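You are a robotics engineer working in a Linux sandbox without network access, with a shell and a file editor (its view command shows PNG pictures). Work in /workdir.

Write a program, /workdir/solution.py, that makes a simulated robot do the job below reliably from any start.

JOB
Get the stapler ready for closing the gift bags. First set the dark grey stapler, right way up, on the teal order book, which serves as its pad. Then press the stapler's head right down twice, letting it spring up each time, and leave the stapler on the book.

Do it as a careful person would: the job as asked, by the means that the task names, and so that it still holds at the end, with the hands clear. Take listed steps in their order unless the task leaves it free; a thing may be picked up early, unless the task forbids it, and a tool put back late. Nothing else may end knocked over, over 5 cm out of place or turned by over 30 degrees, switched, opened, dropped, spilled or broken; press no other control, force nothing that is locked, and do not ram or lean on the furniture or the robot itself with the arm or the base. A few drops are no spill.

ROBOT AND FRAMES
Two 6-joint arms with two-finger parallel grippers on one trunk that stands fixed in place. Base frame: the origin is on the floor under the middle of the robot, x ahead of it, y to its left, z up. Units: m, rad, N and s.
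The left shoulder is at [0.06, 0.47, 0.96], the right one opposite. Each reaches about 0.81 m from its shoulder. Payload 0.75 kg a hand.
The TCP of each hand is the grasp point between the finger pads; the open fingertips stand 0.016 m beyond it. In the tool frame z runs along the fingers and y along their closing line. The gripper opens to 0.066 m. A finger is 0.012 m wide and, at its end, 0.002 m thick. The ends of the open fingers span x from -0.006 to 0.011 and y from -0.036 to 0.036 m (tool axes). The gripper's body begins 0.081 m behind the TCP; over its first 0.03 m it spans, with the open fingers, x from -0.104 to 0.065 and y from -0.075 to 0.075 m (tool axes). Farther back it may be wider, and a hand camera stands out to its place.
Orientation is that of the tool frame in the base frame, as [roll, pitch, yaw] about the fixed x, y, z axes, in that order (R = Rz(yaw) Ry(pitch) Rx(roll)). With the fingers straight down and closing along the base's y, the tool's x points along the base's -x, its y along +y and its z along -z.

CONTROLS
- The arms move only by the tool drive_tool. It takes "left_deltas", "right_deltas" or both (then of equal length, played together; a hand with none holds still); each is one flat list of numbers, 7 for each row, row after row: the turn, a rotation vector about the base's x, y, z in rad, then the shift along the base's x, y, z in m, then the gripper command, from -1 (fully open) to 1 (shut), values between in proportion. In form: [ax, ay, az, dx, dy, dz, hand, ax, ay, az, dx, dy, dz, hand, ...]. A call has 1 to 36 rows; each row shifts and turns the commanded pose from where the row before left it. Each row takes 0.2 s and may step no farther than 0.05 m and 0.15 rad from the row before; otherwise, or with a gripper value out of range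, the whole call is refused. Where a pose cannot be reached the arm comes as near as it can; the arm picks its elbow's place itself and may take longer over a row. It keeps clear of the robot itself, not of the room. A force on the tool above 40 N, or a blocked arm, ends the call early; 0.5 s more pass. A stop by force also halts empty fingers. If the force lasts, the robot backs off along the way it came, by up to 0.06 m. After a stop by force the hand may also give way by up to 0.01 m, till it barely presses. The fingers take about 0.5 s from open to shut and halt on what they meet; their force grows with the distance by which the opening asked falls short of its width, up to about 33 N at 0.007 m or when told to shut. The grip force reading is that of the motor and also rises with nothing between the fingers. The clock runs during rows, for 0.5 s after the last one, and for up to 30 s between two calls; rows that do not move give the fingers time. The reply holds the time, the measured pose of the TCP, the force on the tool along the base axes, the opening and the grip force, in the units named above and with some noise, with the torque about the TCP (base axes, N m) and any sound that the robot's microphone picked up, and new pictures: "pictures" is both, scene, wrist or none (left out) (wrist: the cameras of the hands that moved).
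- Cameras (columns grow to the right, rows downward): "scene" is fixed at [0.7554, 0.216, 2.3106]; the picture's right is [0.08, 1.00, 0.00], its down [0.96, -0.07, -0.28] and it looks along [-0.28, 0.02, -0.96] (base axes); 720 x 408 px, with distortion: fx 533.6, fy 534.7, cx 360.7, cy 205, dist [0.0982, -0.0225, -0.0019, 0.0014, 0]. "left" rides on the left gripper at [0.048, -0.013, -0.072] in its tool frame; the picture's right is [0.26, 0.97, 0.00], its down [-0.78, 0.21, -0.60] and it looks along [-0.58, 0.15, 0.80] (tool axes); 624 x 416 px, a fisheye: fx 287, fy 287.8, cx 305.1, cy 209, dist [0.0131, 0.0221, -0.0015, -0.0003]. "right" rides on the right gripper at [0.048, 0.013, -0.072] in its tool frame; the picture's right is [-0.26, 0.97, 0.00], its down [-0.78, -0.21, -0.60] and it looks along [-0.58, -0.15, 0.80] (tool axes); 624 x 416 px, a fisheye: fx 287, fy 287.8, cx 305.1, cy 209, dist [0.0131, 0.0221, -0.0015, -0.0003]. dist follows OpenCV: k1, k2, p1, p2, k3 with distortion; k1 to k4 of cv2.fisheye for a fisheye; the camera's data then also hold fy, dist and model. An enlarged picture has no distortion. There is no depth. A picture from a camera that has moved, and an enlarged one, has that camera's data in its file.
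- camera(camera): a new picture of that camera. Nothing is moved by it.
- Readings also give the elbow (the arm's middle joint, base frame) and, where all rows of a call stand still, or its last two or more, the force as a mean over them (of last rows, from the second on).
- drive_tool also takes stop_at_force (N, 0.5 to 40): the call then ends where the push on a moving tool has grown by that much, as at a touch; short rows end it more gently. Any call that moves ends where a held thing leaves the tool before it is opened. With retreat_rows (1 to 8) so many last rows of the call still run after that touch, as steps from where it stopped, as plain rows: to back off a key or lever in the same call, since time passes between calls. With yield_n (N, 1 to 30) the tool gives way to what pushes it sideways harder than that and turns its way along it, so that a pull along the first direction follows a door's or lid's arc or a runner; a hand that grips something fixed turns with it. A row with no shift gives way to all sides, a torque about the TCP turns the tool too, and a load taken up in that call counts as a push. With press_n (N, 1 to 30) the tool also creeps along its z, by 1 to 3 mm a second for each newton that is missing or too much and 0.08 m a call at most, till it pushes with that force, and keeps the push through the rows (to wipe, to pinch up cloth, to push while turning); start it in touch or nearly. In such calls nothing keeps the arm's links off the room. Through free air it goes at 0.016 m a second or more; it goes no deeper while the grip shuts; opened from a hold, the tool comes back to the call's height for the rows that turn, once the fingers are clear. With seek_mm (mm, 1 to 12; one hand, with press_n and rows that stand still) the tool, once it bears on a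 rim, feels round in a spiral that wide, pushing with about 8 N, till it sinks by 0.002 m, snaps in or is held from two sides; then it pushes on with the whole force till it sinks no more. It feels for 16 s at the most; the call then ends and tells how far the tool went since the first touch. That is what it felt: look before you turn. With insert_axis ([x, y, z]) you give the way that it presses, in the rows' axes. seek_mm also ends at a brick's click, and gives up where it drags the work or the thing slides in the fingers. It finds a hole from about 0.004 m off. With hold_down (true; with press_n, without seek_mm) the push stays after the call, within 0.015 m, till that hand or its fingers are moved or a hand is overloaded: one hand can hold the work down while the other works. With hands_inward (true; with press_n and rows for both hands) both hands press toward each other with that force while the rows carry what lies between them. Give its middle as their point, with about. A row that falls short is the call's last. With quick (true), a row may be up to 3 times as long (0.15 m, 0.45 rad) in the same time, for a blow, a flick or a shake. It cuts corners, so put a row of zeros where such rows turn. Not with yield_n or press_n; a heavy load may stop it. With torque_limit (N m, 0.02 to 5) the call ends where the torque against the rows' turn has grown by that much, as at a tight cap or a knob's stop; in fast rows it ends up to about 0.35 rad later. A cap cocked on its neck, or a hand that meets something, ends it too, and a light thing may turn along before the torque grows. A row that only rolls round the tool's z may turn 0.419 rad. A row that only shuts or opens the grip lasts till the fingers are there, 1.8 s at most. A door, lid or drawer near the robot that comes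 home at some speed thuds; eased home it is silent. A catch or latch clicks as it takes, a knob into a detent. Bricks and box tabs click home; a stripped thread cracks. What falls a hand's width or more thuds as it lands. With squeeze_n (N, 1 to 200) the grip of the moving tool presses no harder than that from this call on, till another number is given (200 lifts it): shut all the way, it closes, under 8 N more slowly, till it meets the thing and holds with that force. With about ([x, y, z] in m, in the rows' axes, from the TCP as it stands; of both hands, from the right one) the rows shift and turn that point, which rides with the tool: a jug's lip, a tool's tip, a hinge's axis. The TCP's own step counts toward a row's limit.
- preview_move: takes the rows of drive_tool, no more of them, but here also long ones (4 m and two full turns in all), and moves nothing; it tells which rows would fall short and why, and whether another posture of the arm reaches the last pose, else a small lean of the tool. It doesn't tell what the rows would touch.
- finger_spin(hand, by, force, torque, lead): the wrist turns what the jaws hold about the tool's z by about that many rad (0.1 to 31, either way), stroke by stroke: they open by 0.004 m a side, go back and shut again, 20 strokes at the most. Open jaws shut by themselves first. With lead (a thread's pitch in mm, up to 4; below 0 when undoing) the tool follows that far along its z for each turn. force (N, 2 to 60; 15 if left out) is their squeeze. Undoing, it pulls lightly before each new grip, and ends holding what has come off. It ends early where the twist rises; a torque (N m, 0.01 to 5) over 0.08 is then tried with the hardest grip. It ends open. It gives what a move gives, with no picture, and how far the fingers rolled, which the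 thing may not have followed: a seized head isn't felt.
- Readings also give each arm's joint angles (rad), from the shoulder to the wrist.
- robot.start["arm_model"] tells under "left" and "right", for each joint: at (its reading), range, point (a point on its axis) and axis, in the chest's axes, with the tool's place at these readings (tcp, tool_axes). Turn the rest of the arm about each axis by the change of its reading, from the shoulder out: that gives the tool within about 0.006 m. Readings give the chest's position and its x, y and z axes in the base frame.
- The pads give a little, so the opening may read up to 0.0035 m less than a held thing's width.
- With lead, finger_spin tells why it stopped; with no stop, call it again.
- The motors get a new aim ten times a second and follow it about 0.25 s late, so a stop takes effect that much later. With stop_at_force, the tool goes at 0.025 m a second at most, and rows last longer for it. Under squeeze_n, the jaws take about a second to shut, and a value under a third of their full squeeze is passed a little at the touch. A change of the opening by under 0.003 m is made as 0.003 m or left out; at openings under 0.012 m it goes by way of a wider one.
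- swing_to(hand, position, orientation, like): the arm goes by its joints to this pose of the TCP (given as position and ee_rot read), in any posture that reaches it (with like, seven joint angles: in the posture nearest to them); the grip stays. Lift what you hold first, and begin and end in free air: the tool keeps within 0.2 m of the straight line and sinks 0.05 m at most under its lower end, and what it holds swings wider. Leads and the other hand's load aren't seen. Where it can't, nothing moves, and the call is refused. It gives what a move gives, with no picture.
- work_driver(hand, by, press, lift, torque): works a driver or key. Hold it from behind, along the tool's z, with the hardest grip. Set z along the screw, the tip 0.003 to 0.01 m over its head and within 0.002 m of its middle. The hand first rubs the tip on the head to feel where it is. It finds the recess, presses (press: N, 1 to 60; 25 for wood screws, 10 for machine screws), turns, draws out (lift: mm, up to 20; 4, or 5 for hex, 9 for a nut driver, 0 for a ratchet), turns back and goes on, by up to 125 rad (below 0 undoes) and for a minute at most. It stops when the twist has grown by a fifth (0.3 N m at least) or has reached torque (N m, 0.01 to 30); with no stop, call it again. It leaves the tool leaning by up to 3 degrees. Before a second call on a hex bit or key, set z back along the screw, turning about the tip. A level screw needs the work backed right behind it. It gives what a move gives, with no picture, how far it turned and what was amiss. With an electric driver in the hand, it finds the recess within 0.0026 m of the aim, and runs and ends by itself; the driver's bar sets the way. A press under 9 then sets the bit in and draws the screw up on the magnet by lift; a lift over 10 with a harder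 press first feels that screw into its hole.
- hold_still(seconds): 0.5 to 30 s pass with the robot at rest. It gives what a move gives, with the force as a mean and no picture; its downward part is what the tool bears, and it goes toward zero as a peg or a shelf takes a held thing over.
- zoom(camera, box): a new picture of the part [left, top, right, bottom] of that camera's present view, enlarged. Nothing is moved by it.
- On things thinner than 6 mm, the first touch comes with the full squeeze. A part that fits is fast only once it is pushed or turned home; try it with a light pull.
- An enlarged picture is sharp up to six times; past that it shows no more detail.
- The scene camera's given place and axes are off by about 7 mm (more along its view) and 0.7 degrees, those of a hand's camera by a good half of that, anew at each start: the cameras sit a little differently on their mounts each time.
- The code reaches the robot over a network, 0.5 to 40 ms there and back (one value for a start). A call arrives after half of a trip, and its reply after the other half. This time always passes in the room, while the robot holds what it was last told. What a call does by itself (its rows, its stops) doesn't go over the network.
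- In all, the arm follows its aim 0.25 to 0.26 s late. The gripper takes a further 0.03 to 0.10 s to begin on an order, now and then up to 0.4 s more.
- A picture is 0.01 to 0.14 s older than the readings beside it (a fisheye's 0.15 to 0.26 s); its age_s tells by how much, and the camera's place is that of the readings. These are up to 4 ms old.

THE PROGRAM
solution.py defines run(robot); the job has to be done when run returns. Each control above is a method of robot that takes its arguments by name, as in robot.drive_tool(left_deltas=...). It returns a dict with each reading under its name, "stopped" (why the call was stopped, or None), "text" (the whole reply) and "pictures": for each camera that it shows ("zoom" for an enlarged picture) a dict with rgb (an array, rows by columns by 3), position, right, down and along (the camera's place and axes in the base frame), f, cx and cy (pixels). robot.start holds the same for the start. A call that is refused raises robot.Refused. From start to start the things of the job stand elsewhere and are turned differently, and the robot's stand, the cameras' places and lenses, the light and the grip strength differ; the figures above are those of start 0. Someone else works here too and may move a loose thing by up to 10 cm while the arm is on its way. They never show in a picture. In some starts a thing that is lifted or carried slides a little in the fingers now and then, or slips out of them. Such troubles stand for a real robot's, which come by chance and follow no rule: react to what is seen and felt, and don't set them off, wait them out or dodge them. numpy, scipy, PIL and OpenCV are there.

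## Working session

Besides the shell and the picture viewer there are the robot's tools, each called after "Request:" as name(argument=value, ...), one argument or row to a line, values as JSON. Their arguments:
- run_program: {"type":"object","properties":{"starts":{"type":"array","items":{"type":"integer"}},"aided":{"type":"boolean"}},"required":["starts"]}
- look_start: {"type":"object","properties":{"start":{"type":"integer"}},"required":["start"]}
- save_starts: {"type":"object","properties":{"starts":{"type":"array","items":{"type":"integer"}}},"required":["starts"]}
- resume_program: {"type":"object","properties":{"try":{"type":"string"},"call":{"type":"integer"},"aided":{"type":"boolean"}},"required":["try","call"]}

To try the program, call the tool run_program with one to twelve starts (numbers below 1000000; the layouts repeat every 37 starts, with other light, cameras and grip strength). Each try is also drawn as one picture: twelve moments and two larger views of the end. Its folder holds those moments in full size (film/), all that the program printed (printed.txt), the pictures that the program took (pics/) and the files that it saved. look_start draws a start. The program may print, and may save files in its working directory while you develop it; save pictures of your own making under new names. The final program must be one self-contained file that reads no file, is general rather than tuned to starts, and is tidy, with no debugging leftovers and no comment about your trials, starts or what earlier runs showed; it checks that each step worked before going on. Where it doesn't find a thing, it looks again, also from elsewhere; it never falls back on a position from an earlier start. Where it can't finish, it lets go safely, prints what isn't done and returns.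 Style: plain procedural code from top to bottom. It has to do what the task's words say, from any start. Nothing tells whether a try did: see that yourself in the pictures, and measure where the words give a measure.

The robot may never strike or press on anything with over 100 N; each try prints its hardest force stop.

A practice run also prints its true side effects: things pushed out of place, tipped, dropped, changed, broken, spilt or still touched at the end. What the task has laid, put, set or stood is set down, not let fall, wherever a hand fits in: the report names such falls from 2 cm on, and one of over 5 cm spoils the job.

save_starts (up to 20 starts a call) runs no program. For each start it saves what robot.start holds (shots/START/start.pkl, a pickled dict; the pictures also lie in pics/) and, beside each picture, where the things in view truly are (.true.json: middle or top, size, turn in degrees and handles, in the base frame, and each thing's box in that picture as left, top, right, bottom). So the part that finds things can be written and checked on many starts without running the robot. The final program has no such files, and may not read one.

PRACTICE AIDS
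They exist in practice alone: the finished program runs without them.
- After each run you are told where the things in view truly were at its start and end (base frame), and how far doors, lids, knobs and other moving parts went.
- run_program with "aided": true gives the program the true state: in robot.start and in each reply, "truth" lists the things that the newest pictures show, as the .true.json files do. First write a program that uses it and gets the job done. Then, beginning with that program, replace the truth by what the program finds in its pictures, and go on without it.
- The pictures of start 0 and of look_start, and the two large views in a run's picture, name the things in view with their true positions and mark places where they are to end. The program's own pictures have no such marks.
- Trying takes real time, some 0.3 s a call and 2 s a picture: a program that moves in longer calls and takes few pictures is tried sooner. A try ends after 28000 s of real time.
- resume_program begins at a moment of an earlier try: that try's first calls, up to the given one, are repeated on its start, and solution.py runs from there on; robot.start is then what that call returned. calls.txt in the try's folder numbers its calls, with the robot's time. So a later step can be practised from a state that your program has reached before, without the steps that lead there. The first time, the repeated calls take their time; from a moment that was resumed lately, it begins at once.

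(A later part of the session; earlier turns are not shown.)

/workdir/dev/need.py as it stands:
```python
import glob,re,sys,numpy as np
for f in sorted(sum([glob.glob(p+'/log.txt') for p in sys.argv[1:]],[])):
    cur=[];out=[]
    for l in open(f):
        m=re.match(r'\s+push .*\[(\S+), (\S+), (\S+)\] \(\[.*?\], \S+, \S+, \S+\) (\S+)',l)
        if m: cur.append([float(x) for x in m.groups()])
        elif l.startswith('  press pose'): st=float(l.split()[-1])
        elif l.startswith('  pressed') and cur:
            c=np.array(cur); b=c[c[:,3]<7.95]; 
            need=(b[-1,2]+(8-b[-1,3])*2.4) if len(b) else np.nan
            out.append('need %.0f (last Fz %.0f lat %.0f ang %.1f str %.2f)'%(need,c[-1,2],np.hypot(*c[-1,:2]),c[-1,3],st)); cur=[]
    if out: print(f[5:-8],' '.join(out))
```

```bash
cd /workdir && python3 dev/sm.py runs/020_* | sed 's/\[.stopped in row[^|]*/ST /g' | cut -c1-1000; python3 dev/need.py 'runs/020*'
```

```text
== 020_start37
   M-189.3 | G[-122. 19. 2.] 0.583 | pl[('0', '0.92')]0.0285 | M-168.8 | v014 first -9,12,9,5,12,1 sh0.81 n175 0.07  | v015 again -14,2,-8,-2,1,-0 sh0.89 n171   | The stapler could not be taken w | M-168.8 | The stapler could not be taken w | M-168.8 | The stapler could not be taken w | M-168.8 | v027 first -18,-11,10,0,-7,0 sh0.84 n157 -0.00  | v028 again 6,-1,-8,2,2,0 sh0.73 n107   | v029 again 16,3,-7,-1,0,-1 sh0.74 n95   | The stapler could not be taken w | M-168.7 | v033 first -28,8,23,0,17,-0 sh0.81 n148 0.03  | The stapler could not be taken w | M-168.7 | v038 again 7,-3,-10,1,1,-0 sh0.70 n104   | v039 again -2,4,-6,2,4,1 sh0.62 n99   | v040 again 6,6,-9,0,-1,0 sh0.78 n104   | G[74. 33. 0.] 0.557 | v043 held 1,0,1,-1,-0,-0 sh0.93 n75  ('6', '0.952') | pl[('2', '0.929')]0.0285 | M5.7 | v049 book -2 -4,-8,-7,3,1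,-0 sh0.99 n208   | P 13.2 give 0.01 touch 19.4 ang 8.0 | v050 book 3 1,-3,-0,0,-2,-0 sh0.99 n209   | P 14.1 give 0.02 touch 17.5 ang 8.0 | v051 book 2 0,-5,2,-0,-2,-1 sh0.
== 020_start53
   M-180.5 | G[16. 21. 1.] 0.551 | v009 held 0,0,0,-0,-0,-0 sh0.97 n74  ('6', '0.952') | pl[('0', '0.92')]0.0267 | M-181.2 | G[75. 35. -0.] 0.558 | pl[('3', '0.929')]0.0284 | M14.5 | P 14.4 give 0.03 touch 14.9 ang 8.0 | P 29.6 give 0.56 touch 6.8 ang None | The head was not felt to go righ | M-10.9 | G[88. -1. 1.] 0.532 | pl[('0', '0.929')]0.0284 | M18.6 | P 27.7 give 0.39 touch 15.2 ang None | The head was not felt to go righ | M-9.9 | G[89. -0. 0.] 0.531 | pl[('0', '0.929')]0.0284 | M18.3 | P 15.5 give 0.04 touch 11.6 ang 8.0 | M16.1
== 020_start59
   M-187.4 | G[-41. 35. 0.] 0.532 | pl[('4', '0.929')]0.0282 | M17.7 | P 17.3 give 0.00 touch 11.7 ang 8.0 | P 17.1 give 0.09 touch 15.4 ang 8.0 | v019 scene grey 1,-1,14,-0,-0,5 sh0.99 n191 0.02  | M15.4
== 020_start61
   M-108.9 | G[ 5. 10. -0.] 0.565 | pl[('1', '0.92')]0.0283 | M-127.6 | G[74. 34. 0.] 0.544 | pl[('0', '0.929')]0.0283 | M17.5 | P 17.3 give 0.00 touch 13.6 ang 8.0 | P 17.7 give 0.02 touch 15.1 ang 8.0 | M9.1
== 020_start62
   M-135.0 | G[12. 11. -0.] 0.563 | pl[('3', '0.92')]0.0274 | M-105.3 | v015 again 0,-4,-0,-0,-0,4 sh0.39 n67   | The stapler could not be taken w | M-137.1 | G[48. 28. -0.] 0.551 | !! 83.5 ST | The stapler slipped from the fin |   slipped ([0.416, -0.001, 0.937], -51.0, 0, 0.92) -0.0 ([0.458, -0.066], -57.0) 0.0 | M-53.6 | G[38. 20. 0.] 0.557 | v032 held 8,0,-8,0,-9,-1 sh0.81 n65  ('1', '0.927') | !! 112.4 ST | The stapler slipped from the fin |   slipped ([0.453, -0.055, 0.945], -51.0, 60, 0.92) -0.0 ([0.483, -0.102], -55.0) 0.0 | v035 scene grey -7,-11,-6,-2,-1,180 sh0.53 n100 0.27  | v036 scene grey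 -0,-3,-2,-0,0,-4 sh0.50 n111 0.04  | v037 scene grey -2,4,-2,2,0,-0 sh0.57 n112 0.20  | v040 scene teal 36,-10,-37,2,0,-2 sh0.32 n102 0.00  | v041 scene grey 21,2,-8,2,-3,168 sh0.47 n112 0.01  | v041 scene grey 8,-1,8,-0,0,173 sh0.76 n86 0.84  | v041 scene grey 54,-8,-5,-2,-0,-178 sh0.61 n97 0.41  | M-5.7 | v043 first -11,-8,-9,2,-2,2 sh0.67 n111 0.70  | The stapler could not be taken w
== 020_start63
   M-204.1 | G[-53. 20. 0.] 0.459 | v009 held 0,2,-2,4,1,-0 sh0.75 n53  ('1', '0.954') | v010 held 2,-2,-3,-1,-2,-0 sh0.96 n71  ('9', '0.936') | pl[('3', '0.92')]0.0284 | M-148.0 | v016 again -3,-6,4,0,-1,-2 sh0.37 n71   | The stapler could not be taken w | M-191.3 | v020 first 2,-4,10,-7,10,1 sh0.84 n194 0.04  | v021 again 0,-3,-5,2,-0,-1 sh0.49 n89   | The stapler could not be taken w | M-191.2 | The stapler could not be taken w | M-191.2 | v029 first -20,-5,22,-2,-5,3 sh0.80 n148 0.07  | The stapler could not be taken w | M-191.2 | G[-90. 35. -0.] 0.449 | pl[('0', '0.92')]0.0284 | M-139.9 | G[92. 28. 0.] 0.567 | pl[('1', '0.929')]0.0284 | M18.2 | P 14.6 give 0.04 touch 20.1 ang 8.0 | P 17.2 give 0.00 touch 16.6 ang 8.0 | v056 again -8,2,-0,0,0,0 sh0.94 n119   | M8.0
== 020_start65
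   M-256.3 | v005 again 0,-0,0,0,0,-0 sh0.00 n0   | The stapler could not be taken w | M-242.7 | G[-58. 19. -0.] 0.543 | v015 held 0,-2,1,0,-1,-0 sh0.59 n17  ('5', '0.949') | pl[('4', '0.92')]0.027 | M-191.0 | G[60. 20. 0.] 0.544 | !! 88.4 ST | The stapler slipped from the fin |   slipped ([0.351, -0.083, 0.946], 162.0, 6, 0.92) -0.0 ([0.355, -0.184], -5.0) 0.0 | M-77.2 | v029 first 3,-4,14,1,1,-0 sh0.92 n135 0.08  | G[73. -3. 1.] 0.501 | !! 114.2 ST | The stapler slipped from the fin |   slipped ([0.355, -0.08, 0.946], 160.0, 6, 0.92) -0.0 ([0.355, -0.184], -5.0) 0.0 | M-80.0 | v037 first -3,6,9,-2,7,0 sh0.87 n174 0.01  | G[70. 0. 0.] 0.551 | v042 held -0,-0,0,-0,0,-0 sh0.99 n134  ('6', '0.951') | v043 held 0,0,-2,0,-0,-0 sh0.99 n132  ('5', '0.954') | pl[('3', '0.929')]0.0283 | M18.7 | P 15.0 give 0.04 touch 18.1 ang 8.0 | P 13.2 give 0.09 touch 19.7 ang 8.0 | M17.8
== 020_start67
   M-195.3 | G[-7. 27. 1.] 0.541 | v010 held -3,0,-2,-1,6,1 sh0.64 n43  ('12', '0.927') | pl[('1', '0.92')]0.0272 | M-173.0 | G[89. 20. 0.] 0.525 | v020 held -3,-1,-5,0,4,0 sh0.42 n52  ('0', '0.929') | pl[('0', '0.929')]0.0284 | M10.4 | !! 132.2  F | P 20.0 give 0.16 touch 19.8 ang 8.0 | v027 again -7,0,-5,2,-1,1 sh0.99 n152   | !! 156.7  F | P 17.1 give 0.15 touch 14.8 ang 8.0 | v028 again -6,1,1,-0,1,0 sh0.69 n84   | M10.7
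== 020_start70
   M-168.1 | G[-36. 28. -1.] 0.396 | pl[('2', '0.929')]0.0281 | M14.2 | P 25.2 give 0.00 touch 11.7 ang 8.0 | v016 again -11,1,4,0,1,1 sh0.66 n128   | P 16.5 give 0.01 touch 23.0 ang 8.0 | v017 again -4,0,6,0,1,1 sh0.73 n130   | M-9.0 | v022 again -1,4,-14,2,0,2 sh0.81 n157   | The stapler could not be taken w | M-8.9 | G[-5. 36. -0.] 0.530 | v030 held -7,0,-1,-3,-4,0 sh0.70 n98  ('0', '0.951') | v031 held -3,0,-1,-3,-4,-0 sh0.66 n91  ('0', '0.952') | pl[('0', '0.929')]0.0281 | M18.7
== 020_start71
   v002 scene grey -0,6,-2,1,0,1 sh0.99 n150 0.01  | M-156.7 | v004 first 6,-12,-2,-2,1,-3 sh0.76 n167 0.75  | v005 again -0,-0,-0,-0,0,-0 sh0.71 n138   | v006 again -0,-0,0,-0,-0,-0 sh0.68 n141   | v007 again 2,-0,3,2,0,-0 sh0.71 n140   | G[-148. 21. -2.] 0.486 | v009 held -1,-0,1,-2,-5,0 sh0.47 n46  ('13', '0.951') | pl[('12', '0.929')]0.0283 | M-15.0 | G[-22. 19. 0.] 0.515 | pl[('0', '0.929')]0.0265 | M18.8 | v027 first 0,-13,5,-4,-5,-1 sh0.86 n132 -0.03  | P 17.6 give 0.03 touch 22.8 ang 8.0 | P 17.9 give 0.01 touch 16.9 ang 8.0 | M19.3
== 020_start72
   M-212.6 | v005 again -8,7,-9,0,1,2 sh0.12 n22   | The stapler could not be taken w | M-200.3 | G[-87. 35. -1.] 0.426 | pl[('0', '0.929')]0.0281 | M15.8 | P 16.7 give 0.05 touch 14.5 ang 8.0 | !! 118.6  F | P 17.5 give 0.13 touch 14.3 ang 8.0 | M16.1
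== 020_start73
   M-246.1 | G[24. 1. -0.] 0.481 | pl[('1', '0.92')]0.027 | M-174.9 | G[45. 36. 0.] 0.573 | pl[('0', '0.929')]0.0283 | M19.7 | P 16.4 give 0.03 touch 14.3 ang 8.0 | P 15.9 give 0.06 touch 12.5 ang 8.0 | M18.9
020_start37 need nan (last Fz 37 lat 7 ang 8.0 str 0.50) need 30 (last Fz 38 lat 6 ang 8.0 str 0.50)
020_start53 need 29 (last Fz 35 lat 14 ang 8.0 str 0.51) need 30 (last Fz 32 lat 7 ang 8.0 str 0.49)
020_start59 need nan (last Fz 34 lat 12 ang 8.0 str 0.50) need nan (last Fz 33 lat 9 ang 8.0 str 0.50)
020_start61 need 30 (last Fz 35 lat 9 ang 8.0 str 0.50) need 30 (last Fz 37 lat 7 ang 8.0 str 0.50)
020_start63 need nan (last Fz 30 lat 10 ang 8.0 str 0.55) need nan (last Fz 34 lat 10 ang 8.0 str 0.55)
020_start65 need nan (last Fz 38 lat 6 ang 8.0 str 0.49) need 29 (last Fz 34 lat 8 ang 8.0 str 0.49)
020_start67 need 33 (last Fz 38 lat 5 ang 8.0 str 0.50) need nan (last Fz 33 lat 22 ang 8.0 str 0.50)
020_start70 need nan (last Fz 35 lat 12 ang 8.0 str 0.55) need nan (last Fz 32 lat 11 ang 8.0 str 0.55)
020_start71 need nan (last Fz 34 lat 9 ang 8.0 str 0.50) need nan (last Fz 33 lat 11 ang 8.0 str 0.50)
020_start72 need 34 (last Fz 37 lat 15 ang 8.0 str 0.50) need 34 (last Fz 38 lat 11 ang 8.0 str 0.50)
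020_start73 need 31 (last Fz 35 lat 11 ang 8.0 str 0.50) need 32 (last Fz 36 lat 11 ang 8.0 str 0.50)
```

```bash
cd /workdir && wc -l dev/src.py && sed -n 1,420p dev/src.py
```

```text
928 dev/src.py
"""Set the stapler on the order book, press its head right down twice, and leave it there.

The scene camera says roughly where things are. The hand camera, by fitting the outlines of
known shapes, says where the hand truly is relative to them. A hand pose is the vector
(x, y, z, heading, lean, roll); the pose of a thing is a 4x4 matrix.
"""
import itertools
from collections import namedtuple

import cv2
import numpy as np
from scipy.optimize import least_squares
from scipy.spatial import ConvexHull
from scipy.spatial.transform import Rotation
import pickle  #DBG
DBG_NO_SCENE = False  #DBG
DBG_DROP = False  #DBG

HANDS = ("left", "right")
OPEN, SHUT = -1.0, 1.0
COUNTER = 0.92                        # height of the counter top
BOOK_HALF = np.array([0.095, 0.051])  # half length and half width of the book
BOOK_THICK = 0.009
FOOT = np.array([(x, y, 0.0) for x in (-0.075, 0.075) for y in (-0.019, 0.019)])
THUMB_SPOT = np.array([0.061, 0.0, 0.054])  # in the stapler's frame: x towards its nose, z up
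FINGERTIP = np.array([0.004, 0.0, 0.016])  # end of the shut fingers, in the tool frame
WRIST = 0.2                           # from the wrist's centre to the TCP
EASY_STRETCH, FULL_STRETCH = 0.578, 0.6  # from the shoulder to the wrist's centre
PRESS_STRETCHES = (0.5, 0.52, 0.535, 0.55)  # a bent elbow leaves more of the force for the push
CARRY_HEIGHT = 0.032                  # of the stapler's foot over the counter
FIRM = 37.0                           # a push just short of the force at which the arm stops
FINGERS_DOWN = np.diag([-1.0, 1.0, -1.0])
LOOKOUTS = (("right", 0.34, -0.14), ("left", 0.34, 0.16), ("right", 0.34, -0.3), ("left", 0.46, 0.22),
            ("right", 0.44, -0.08), ("left", 0.32, 0.3))

# A fitted pose, the share and the number of outline points that edges confirm, and a mean error in pixels.
Fit = namedtuple("Fit", "pose share count misfit")


# ---------------------------------------------------------------- geometry

def wrap(angle):
    return (angle + np.pi) % (2 * np.pi) - np.pi


def unit(v):
    return v / np.linalg.norm(v, axis=-1, keepdims=True)


def frame(position=(0, 0, 0), rotation=np.eye(3)):
    pose = np.eye(4)
    pose[:3, :3], pose[:3, 3] = rotation, position
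    return pose


def turned(rotvec, about=np.zeros(3)):
    rotation = Rotation.from_rotvec(rotvec).as_matrix()
    return frame(about - rotation @ about, rotation)


def level(x, y, z, heading):
    return frame((x, y, z)) @ turned((0, 0, heading))


def apply(pose, points):
    return points @ pose[:3, :3].T + pose[:3, 3]


def heading_of(pose):
    return np.arctan2(pose[1, 0], pose[0, 0])


def tool_frame(q):
    return frame(q[:3], Rotation.from_euler("ZXY", [q[3], q[5], -q[4]]).as_matrix() @ FINGERS_DOWN)


def tool_vector(pose, near_heading):
    heading, roll, lean = Rotation.from_matrix(pose[:3, :3] @ FINGERS_DOWN).as_euler("ZXY")
    return np.array([*pose[:3, 3], near_heading + wrap(heading - near_heading), -lean, roll])


# ---------------------------------------------------------------- shapes

def solid(points):
    """A convex body: its corners, its face planes, and for each edge its faces and ends."""
    points = np.array(points, float)
    hull = ConvexHull(points)
    edges = np.array([(f, g, *np.intersect1d(hull.simplices[f], hull.simplices[g]))
                      for f in range(len(hull.simplices)) for g in hull.neighbors[f] if g > f])
    return {"points": points, "planes": hull.equations, "faces": edges[:, :2], "ends": edges[:, 2:]}


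def box(xs, ys, zs):
    return list(itertools.product(xs, ys, zs))


def stapler_shape():
    """The dark parts give the outline; the shiny parts may have any colour."""
    head = [(x, side * (half - inset), z)
            for x, low, top, half in ((-0.070, 0.0196, 0.0307, 0.0142), (-0.035, 0.0238, 0.0384, 0.0142),
                                      (0.056, 0.0346, 0.0541, 0.0142), (0.068, 0.0360, 0.0513, 0.0142),
                                      (0.0723, 0.0365, 0.0474, 0.0119))
            for inset, z in ((0, low), (0, top - 0.005), (0.0015, top - 0.0015), (0.005, top))
            for side in (-1, 1)]
    magazine = [(x, y, z + 0.14 * x) for x, y, z in box((-0.06, 0.067), (-0.012, 0.012), (0.0184, 0.0284))]
    base = box((-0.075, 0.075), (-0.017, 0.017), (0, 0.003)) + box((-0.073, 0.073), (-0.019, 0.019), (0, 0.003))
    return {"dark": [solid(base), solid(head)],
            "shiny": [solid(box((-0.073, -0.042), (-0.0185, -0.0145), (0.004, 0.035))),
                      solid(box((-0.073, -0.042), (0.0145, 0.0185), (0.004, 0.035))),
                      solid(box((0.048, 0.070), (-0.011, 0.011), (0.003, 0.007))),
                      solid(magazine)],
            "middle": 0.025}


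def book_shape():
    x, y = BOOK_HALF
    return {"dark": [solid(box((-x, x), (-y, y), (-0.001, 0)))], "shiny": [], "middle": 0.0}


def finger_shape(width):
    """In the tool frame: the wedges at the fingers' ends, and the bulkier roots behind them."""
    end = [(-0.001, 0, 0.016), (0.0088, 0, 0.016), (-0.001, 0.0022, 0.016), (0.0088, 0.0022, 0.016)]
    waist = [(-0.0152, 0.004, -0.024), (0.0167, 0.004, -0.024), (-0.0152, 0.02, -0.024), (0.0167, 0.02, -0.024)]
    root = waist + box((-0.032, 0.026), (0.008, 0.045), (-0.07,))
    knuckle = box((0.0, 0.026), (0.004, 0.045), (-0.028, -0.06))
    pair = [[solid([(x, side * (width / 2 + y), z) for x, y, z in part]) for side in (-1, 1)]
            for part in (end + waist, root, knuckle)]
    return {"dark": pair[0], "shiny": pair[1] + pair[2]}


def covers(bodies, eye, points, grow=0.0):
    """Whether the line of sight from the eye through each point meets one of the bodies."""
    met = np.zeros(points.shape[:-1], bool)
    for body in bodies:
        gap = body["planes"][:, :3] @ eye + body["planes"][:, 3] - grow
        rate = (points - eye) @ body["planes"][:, :3].T + 1e-12
        met |= np.where(rate < 0, -gap / rate, 0).max(-1) < np.where(rate > 0, -gap / rate, np.inf).min(-1)
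    return met


def outline(body, eye):
    """Points on a body's outline, and edge directions such that sight x direction points outward."""
    front = body["planes"][:, :3] @ eye + body["planes"][:, 3] > 0
    ends = body["ends"][front[body["faces"][:, 0]] != front[body["faces"][:, 1]]]
    first, along = body["points"][ends[:, 0]], np.diff(body["points"][ends], axis=1)[:, 0]
    counts = np.maximum(1, np.round(np.linalg.norm(along, axis=1) / 0.0015)).astype(int)
    along = np.repeat(along, counts, axis=0)
    share = np.concatenate([(np.arange(n) + 0.5) / n for n in counts])
    points = np.repeat(first, counts, axis=0) + along * share[:, None]
    outward = np.sum(np.cross(points - eye, along) * (points - body["points"].mean(0)), axis=1)
    return points, along * np.sign(outward)[:, None]


# ---------------------------------------------------------------- pictures

def camera_frame(picture):
    axes = np.column_stack([picture["right"], picture["down"], picture["along"]])
    return frame(picture["position"], Rotation.from_matrix(axes).as_matrix())


def project(picture, points):
    """Pixels of points that are given in the camera's frame."""
    x, y, z = np.moveaxis(points, -1, 0)
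    k = picture.get("dist")
    if picture.get("model") == "fisheye":
        r = np.hypot(x, y) + 1e-12
        a = np.minimum(np.arctan2(r, z), 1.6)
        scale = a * (1 + k[0] * a ** 2 + k[1] * a ** 4 + k[2] * a ** 6 + k[3] * a ** 8) / r
        u, v = x * scale, y * scale
    else:
        u, v = x / np.maximum(z, 1e-3), y / np.maximum(z, 1e-3)
        if k is not None:
            r = np.minimum(u * u + v * v, 1.0)
            scale = 1 + k[0] * r + k[1] * r ** 2 + k[4] * r ** 3
            u, v = (u * scale + 2 * k[2] * u * v + k[3] * (r + 2 * u * u),
                    v * scale + 2 * k[3] * u * v + k[2] * (r + 2 * v * v))
    return np.stack([picture["cx"] + picture["f"] * u,
                     picture["cy"] + picture.get("fy", picture["f"]) * v], axis=-1)


def sample(view, image, points):
    """The image's values at a 2D array of camera-frame points; NaN where nothing is seen."""
    pixels = project(view["picture"], points).astype(np.float32)
    return cv2.remap(view[image], pixels[..., 0], pixels[..., 1], cv2.INTER_LINEAR,
                     borderMode=cv2.BORDER_CONSTANT, borderValue=np.nan)


def make_view(picture):
    """Images, balanced on the white counter, in which "grey" or "teal" things are low."""
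    rgb = cv2.GaussianBlur(picture["rgb"].astype(np.float32), (0, 0), 0.7)
    least = rgb.min(axis=2)
    low, high = np.percentile(least, [85, 96])
    rgb /= np.maximum(np.median(rgb[(least >= low) & (least <= high)], axis=0), 1.0)
    red, green, blue = np.moveaxis(rgb, 2, 0)
    light = rgb.mean(axis=2)
    teal = (np.minimum(green, 1.2 * blue) - red - 2 * np.maximum(blue - 1.2 * green, 0)) / (light + 0.1)
    not_grey = light + 2 * np.maximum(np.abs(green - red) / (light + 0.1) - 0.06, 0)
    view = {"picture": picture, "camera": camera_frame(picture),
            "grey": 1.26 * np.sqrt(np.minimum(not_grey, 0.9)) - 0.37,  # the root weakens shadows' edges
            "teal": 0.9 - 2.4 * np.clip(teal, 0, 0.25),
            "bare": np.where(np.abs(green - red) + np.abs(green - blue) < 0.16, light, 0).astype(np.float32)}
    if picture.get("model") == "fisheye":
        rows, columns = np.indices(light.shape)
        rim = np.hypot(columns - light.shape[1] / 2, rows - light.shape[0] / 2) > 0.5 * light.shape[1]
        view["grey"][rim] = view["teal"][rim] = np.nan
    return view


def hide(view, shape, pose, images, margin):
    """Blank out what a shape at this pose covers."""
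    to_camera = np.linalg.inv(view["camera"]) @ pose
    eye = np.linalg.inv(to_camera)[:3, 3]
    mask = np.zeros(view["grey"].shape, np.uint8)
    for body in shape["dark"] + shape["shiny"]:
        pixels = project(view["picture"], apply(to_camera, outline(body, eye)[0]))
        cv2.fillConvexPoly(mask, cv2.convexHull(pixels.round().astype(np.int32)), 1)
    mask = cv2.dilate(mask, cv2.getStructuringElement(cv2.MORPH_ELLIPSE, (2 * margin + 1,) * 2))
    for image in images:
        view[image] = np.where(mask > 0, np.nan, view[image]).astype(np.float32)


def floor_grid(centre, half, cell):
    steps = np.arange(-round(half / cell), round(half / cell) + 1) * cell
    x, y = np.meshgrid(steps, steps, indexing="ij")
    return np.stack([x, y, np.zeros_like(x)], axis=-1) + centre


def search(view, image, shape, guess, span, turns, cell=0.003, count=1):
    """The best poses within span of the guess, by matching the silhouette in a view from above."""
    centre = apply(guess, np.array([0, 0, shape["middle"]]))
    half = round(0.13 / cell) * cell
    ground = floor_grid(centre, half + round(span / cell) * cell, cell)
    seen = sample(view, image, apply(np.linalg.inv(view["camera"]), ground))
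    likeness = np.nan_to_num(np.clip((0.62 - seen) / 0.25, -1, 1))
    patch = floor_grid(centre, half, cell)
    poses, scores = [], []
    for turn in turns:
        pose = guess @ turned((0, 0, turn))
        eye, points = (apply(np.linalg.inv(pose), p) for p in (view["camera"][:3, 3], patch))
        inside, shiny = covers(shape["dark"], eye, points), covers(shape["shiny"], eye, points)
        near = cv2.dilate((inside | shiny).astype(np.uint8), np.ones((3, 3)), iterations=round(0.012 / cell))
        ring = (near > 0) & ~inside & ~shiny
        template = inside / max(inside.sum(), 1) - ring / max(ring.sum(), 1)
        poses.append(pose)
        scores.append(cv2.matchTemplate(likeness, template.astype(np.float32), cv2.TM_CCORR))
    scores, found, gap = np.array(scores), [], round(0.05 / cell)
    for _ in range(count):
        k, i, j = np.unravel_index(scores.argmax(), scores.shape)
        shift = (np.array([i, j]) - scores.shape[1] // 2) * cell
        found.append(frame((*shift, 0)) @ poses[k])
        scores[:, max(0, i - gap):i + gap, max(0, j - gap):j + gap] = -np.inf
    return found


def find_edges(view, image, shape, pose, reach):
    """For each visible outline point, the nearby line of sight where the image steps up outward."""
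    to_camera = np.linalg.inv(view["camera"]) @ pose
    eye = np.linalg.inv(to_camera)[:3, 3]
    parts = []
    for body in shape["dark"]:
        points, along = outline(body, eye)
        others = [other for other in shape["dark"] + shape["shiny"] if other is not body]
        free = ~covers(others, eye, points, 0.0007) & (np.linalg.norm(points - eye, axis=1) > 0.05)
        parts.append((points[free], along[free]))
    points, along = (np.concatenate(column) for column in zip(*parts))
    sight = unit(apply(to_camera, points))
    outward = unit(np.cross(sight, along @ to_camera[:3, :3].T)) / view["picture"]["f"]
    offsets = np.arange(-reach - 2, reach + 2.1, 0.5)
    profile = sample(view, image, sight[:, None] + outward[:, None] * offsets[:, None])
    step, offsets = np.nan_to_num(profile[:, 6:] - profile[:, :-6]), offsets[3:-3]
    best = np.argmax((step * np.exp(-0.5 * (offsets / reach) ** 2))[:, 1:-1], axis=1) + 1
    before, peak, after = (step[np.arange(len(best)), best + d] for d in (-1, 0, 1))
    offset = offsets[best] + 0.25 * np.clip((before - after) / np.minimum(before - 2 * peak + after, -1e-6), -2, 2)
    middle = profile.shape[1] // 2
    seen = np.isfinite(profile[:, middle - 5:middle + 6]).all(axis=1)
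    return {"points": points[seen], "along": along[seen], "offset": offset[seen],
            "sharp": peak[seen] > 0.08, "rays": unit(sight + outward * offset[:, None])[seen]}


def misses(view, pose, points, along, rays):
    """By how many pixels the lines of sight pass the edges of a shape at this pose."""
    to_camera = np.linalg.inv(view["camera"]) @ pose
    normals = unit(np.cross(apply(to_camera, points), along @ to_camera[:3, :3].T))
    return np.sum(normals * rays, axis=1) * view["picture"]["f"]


def fit(view, image, shape, guess, pivot, spread, widest=18):
    """Shift and turn a shape about the pivot, within about spread, till its outline fits.

    A wide look for edges can be caught by shadows and a narrow one can fall short: both are tried.
    """
    def posed(x):
        change = x * spread
        return frame(change[:3]) @ turned(change[3:], pivot) @ guess

    def errors(x, edges, noise):
        return np.concatenate([misses(view, posed(x), *edges) / noise, x])

    def loss(squares):
        robust = np.array([np.log1p(squares), 1 / (1 + squares), -1 / (1 + squares) ** 2])
        robust[:, -6:] = [squares[-6:], np.ones(6), np.zeros(6)]
        return robust

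    results = []
    for reaches in ([r for r in (30, 24, 18, 12, 8, 5, 3) if r <= widest], (8, 6, 4, 3)):
        x = np.zeros(6)
        for reach in reaches:
            found = find_edges(view, image, shape, posed(x), reach)
            edges = [found[key][found["sharp"]] for key in ("points", "along", "rays")]
            x = least_squares(errors, x, args=(edges, 0.5 + reach / 2.5), loss=loss, max_nfev=15).x
        found = find_edges(view, image, shape, posed(x), 4)
        gaps = np.append(np.where(found["sharp"], np.minimum(np.abs(found["offset"]), 3), 3), 3)
        results.append(Fit(posed(x), np.mean(gaps < 2), np.sum(gaps < 2), gaps.mean() + 0.04 * np.linalg.norm(x)))
    return min(results, key=lambda result: result.misfit)


# ---------------------------------------------------------------- moving the arms

def reading(rig, hand):
    reply = rig["reply"]
    rotation = Rotation.from_euler("xyz", reply[hand + "_ee_rot"]).as_matrix()
    return tool_vector(frame(reply[hand + "_position"], rotation), rig["command"][hand][3])


def force(rig, hand):
    return np.array(rig["reply"][hand + "_contact_force"])


def where(rig, hand):
    """The hand's true pose, as far as the pictures have told it."""
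    return reading(rig, hand) + rig["bias"][hand]


def finger_axis(q):
    heading, lean, roll = q[..., 3], q[..., 4], q[..., 5]
    ahead, aside = np.sin(lean), np.cos(lean) * np.sin(roll)
    return np.stack([ahead * np.cos(heading) - aside * np.sin(heading),
                     ahead * np.sin(heading) + aside * np.cos(heading),
                     -np.cos(lean) * np.cos(roll)], axis=-1)


def shoulder_to_wrist(rig, hand, q, standoff=0.0):
    return q[..., :3] - (WRIST + standoff) * finger_axis(q) - rig["shoulder"][hand]


def stretch(rig, hand, q, standoff=0.0):
    return np.linalg.norm(shoulder_to_wrist(rig, hand, q, standoff), axis=-1)


def bearing(rig, hand, point):
    offset = point[..., :2] - rig["shoulder"][hand][:2]
    return np.arctan2(offset[..., 1], offset[..., 0])


def facing(rig, hand, point, heading):
    """The same heading, counted from the arm's own direction so that the wrist never winds up."""
    outward = bearing(rig, hand, point)
    return outward + wrap(heading - outward)


def pulled_in(rig, hand, q, limit=FULL_STRETCH):
    """The pose, shifted level towards the shoulder if the arm would stretch beyond the limit."""
    arm = shoulder_to_wrist(rig, hand, q)
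    excess = np.hypot(*arm[:2]) - np.sqrt(max(limit ** 2 - arm[2] ** 2, 0.01))
    return q - np.array([*unit(arm[:2]), 0, 0, 0, 0]) * max(excess, 0)


def tilted_to_reach(rig, hand, q, leans, most_roll, standoff=0.0, limit=EASY_STRETCH):
    """The pose, drawn back along the fingers by standoff and tilted just enough to be in reach."""
    changes = np.array([(0, 0, 0, 0, lean - q[4], roll) for lean in [q[4], *leans]
                        for roll in np.linspace(-most_roll, most_roll, 41)])
    excess = np.maximum(stretch(rig, hand, q + changes - rig["bias"][hand], standoff) - limit, 0)
    best = q + changes[np.argmin(np.hypot(changes[:, 4], 1.3 * changes[:, 5]) + 30 * excess)]
    best[:3] -= standoff * finger_axis(best)
    return best


def drive(rig, hand, goal, step=0.035, pause=0):
    """Take the commanded pose straight to the goal. False if the arm stopped on the way."""
    start = rig["command"][hand]
    change = goal - start
    count = int(np.ceil(max(np.linalg.norm(change[:3]) / step, np.abs(change[3:]).sum() / (3.5 * step), 1)))
    path = [start] + [pulled_in(rig, hand, start + change * (i + 1) / count) for i in range(count)]
    path += path[-1:] * pause
    while len(path) > 1:
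        part, path = path[:37], path[36:]
        rows = []
        for a, b in zip(part, part[1:]):
            turn = Rotation.from_matrix(tool_frame(b)[:3, :3] @ tool_frame(a)[:3, :3].T).as_rotvec()
            rows += [*turn, *(b - a)[:3], rig["grip"][hand]]
        try:
            rig["reply"] = rig["robot"].drive_tool(**{hand + "_deltas": list(map(float, rows))}, pictures="none")
        except rig["robot"].Refused as refusal:
            print("A move was refused:", refusal)
            return False
        rig["command"][hand] = part[-1]
        dbg_move(rig, hand)  #DBG
        if rig["reply"]["stopped"] or "out of reach" in rig["reply"]["text"]:
            rig["command"][hand] = reading(rig, hand)
            return False
    return True


def travel(rig, hand, target):
    """A long move through free air to a true pose."""
    for _ in range(3):
        if drive(rig, hand, target - rig["bias"][hand], pause=1):
            return True
    return False


def settle(rig, hand, target, tolerance=0.003, tries=4, limit=FULL_STRETCH):
    """Bring the hand to a true pose; the command leads by as much as the soft joints trail."""
    aim = pulled_in(rig, hand, target - rig["bias"][hand], limit)
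    most_lead = np.array([0.015, 0.015, 0.035, 0.06, 0.06, 0.06])
    for _ in range(tries):
        lead = np.clip(rig["command"][hand] - reading(rig, hand), -most_lead, most_lead)
        if not drive(rig, hand, aim + lead, step=0.02):
            return
        error = aim - reading(rig, hand)
```

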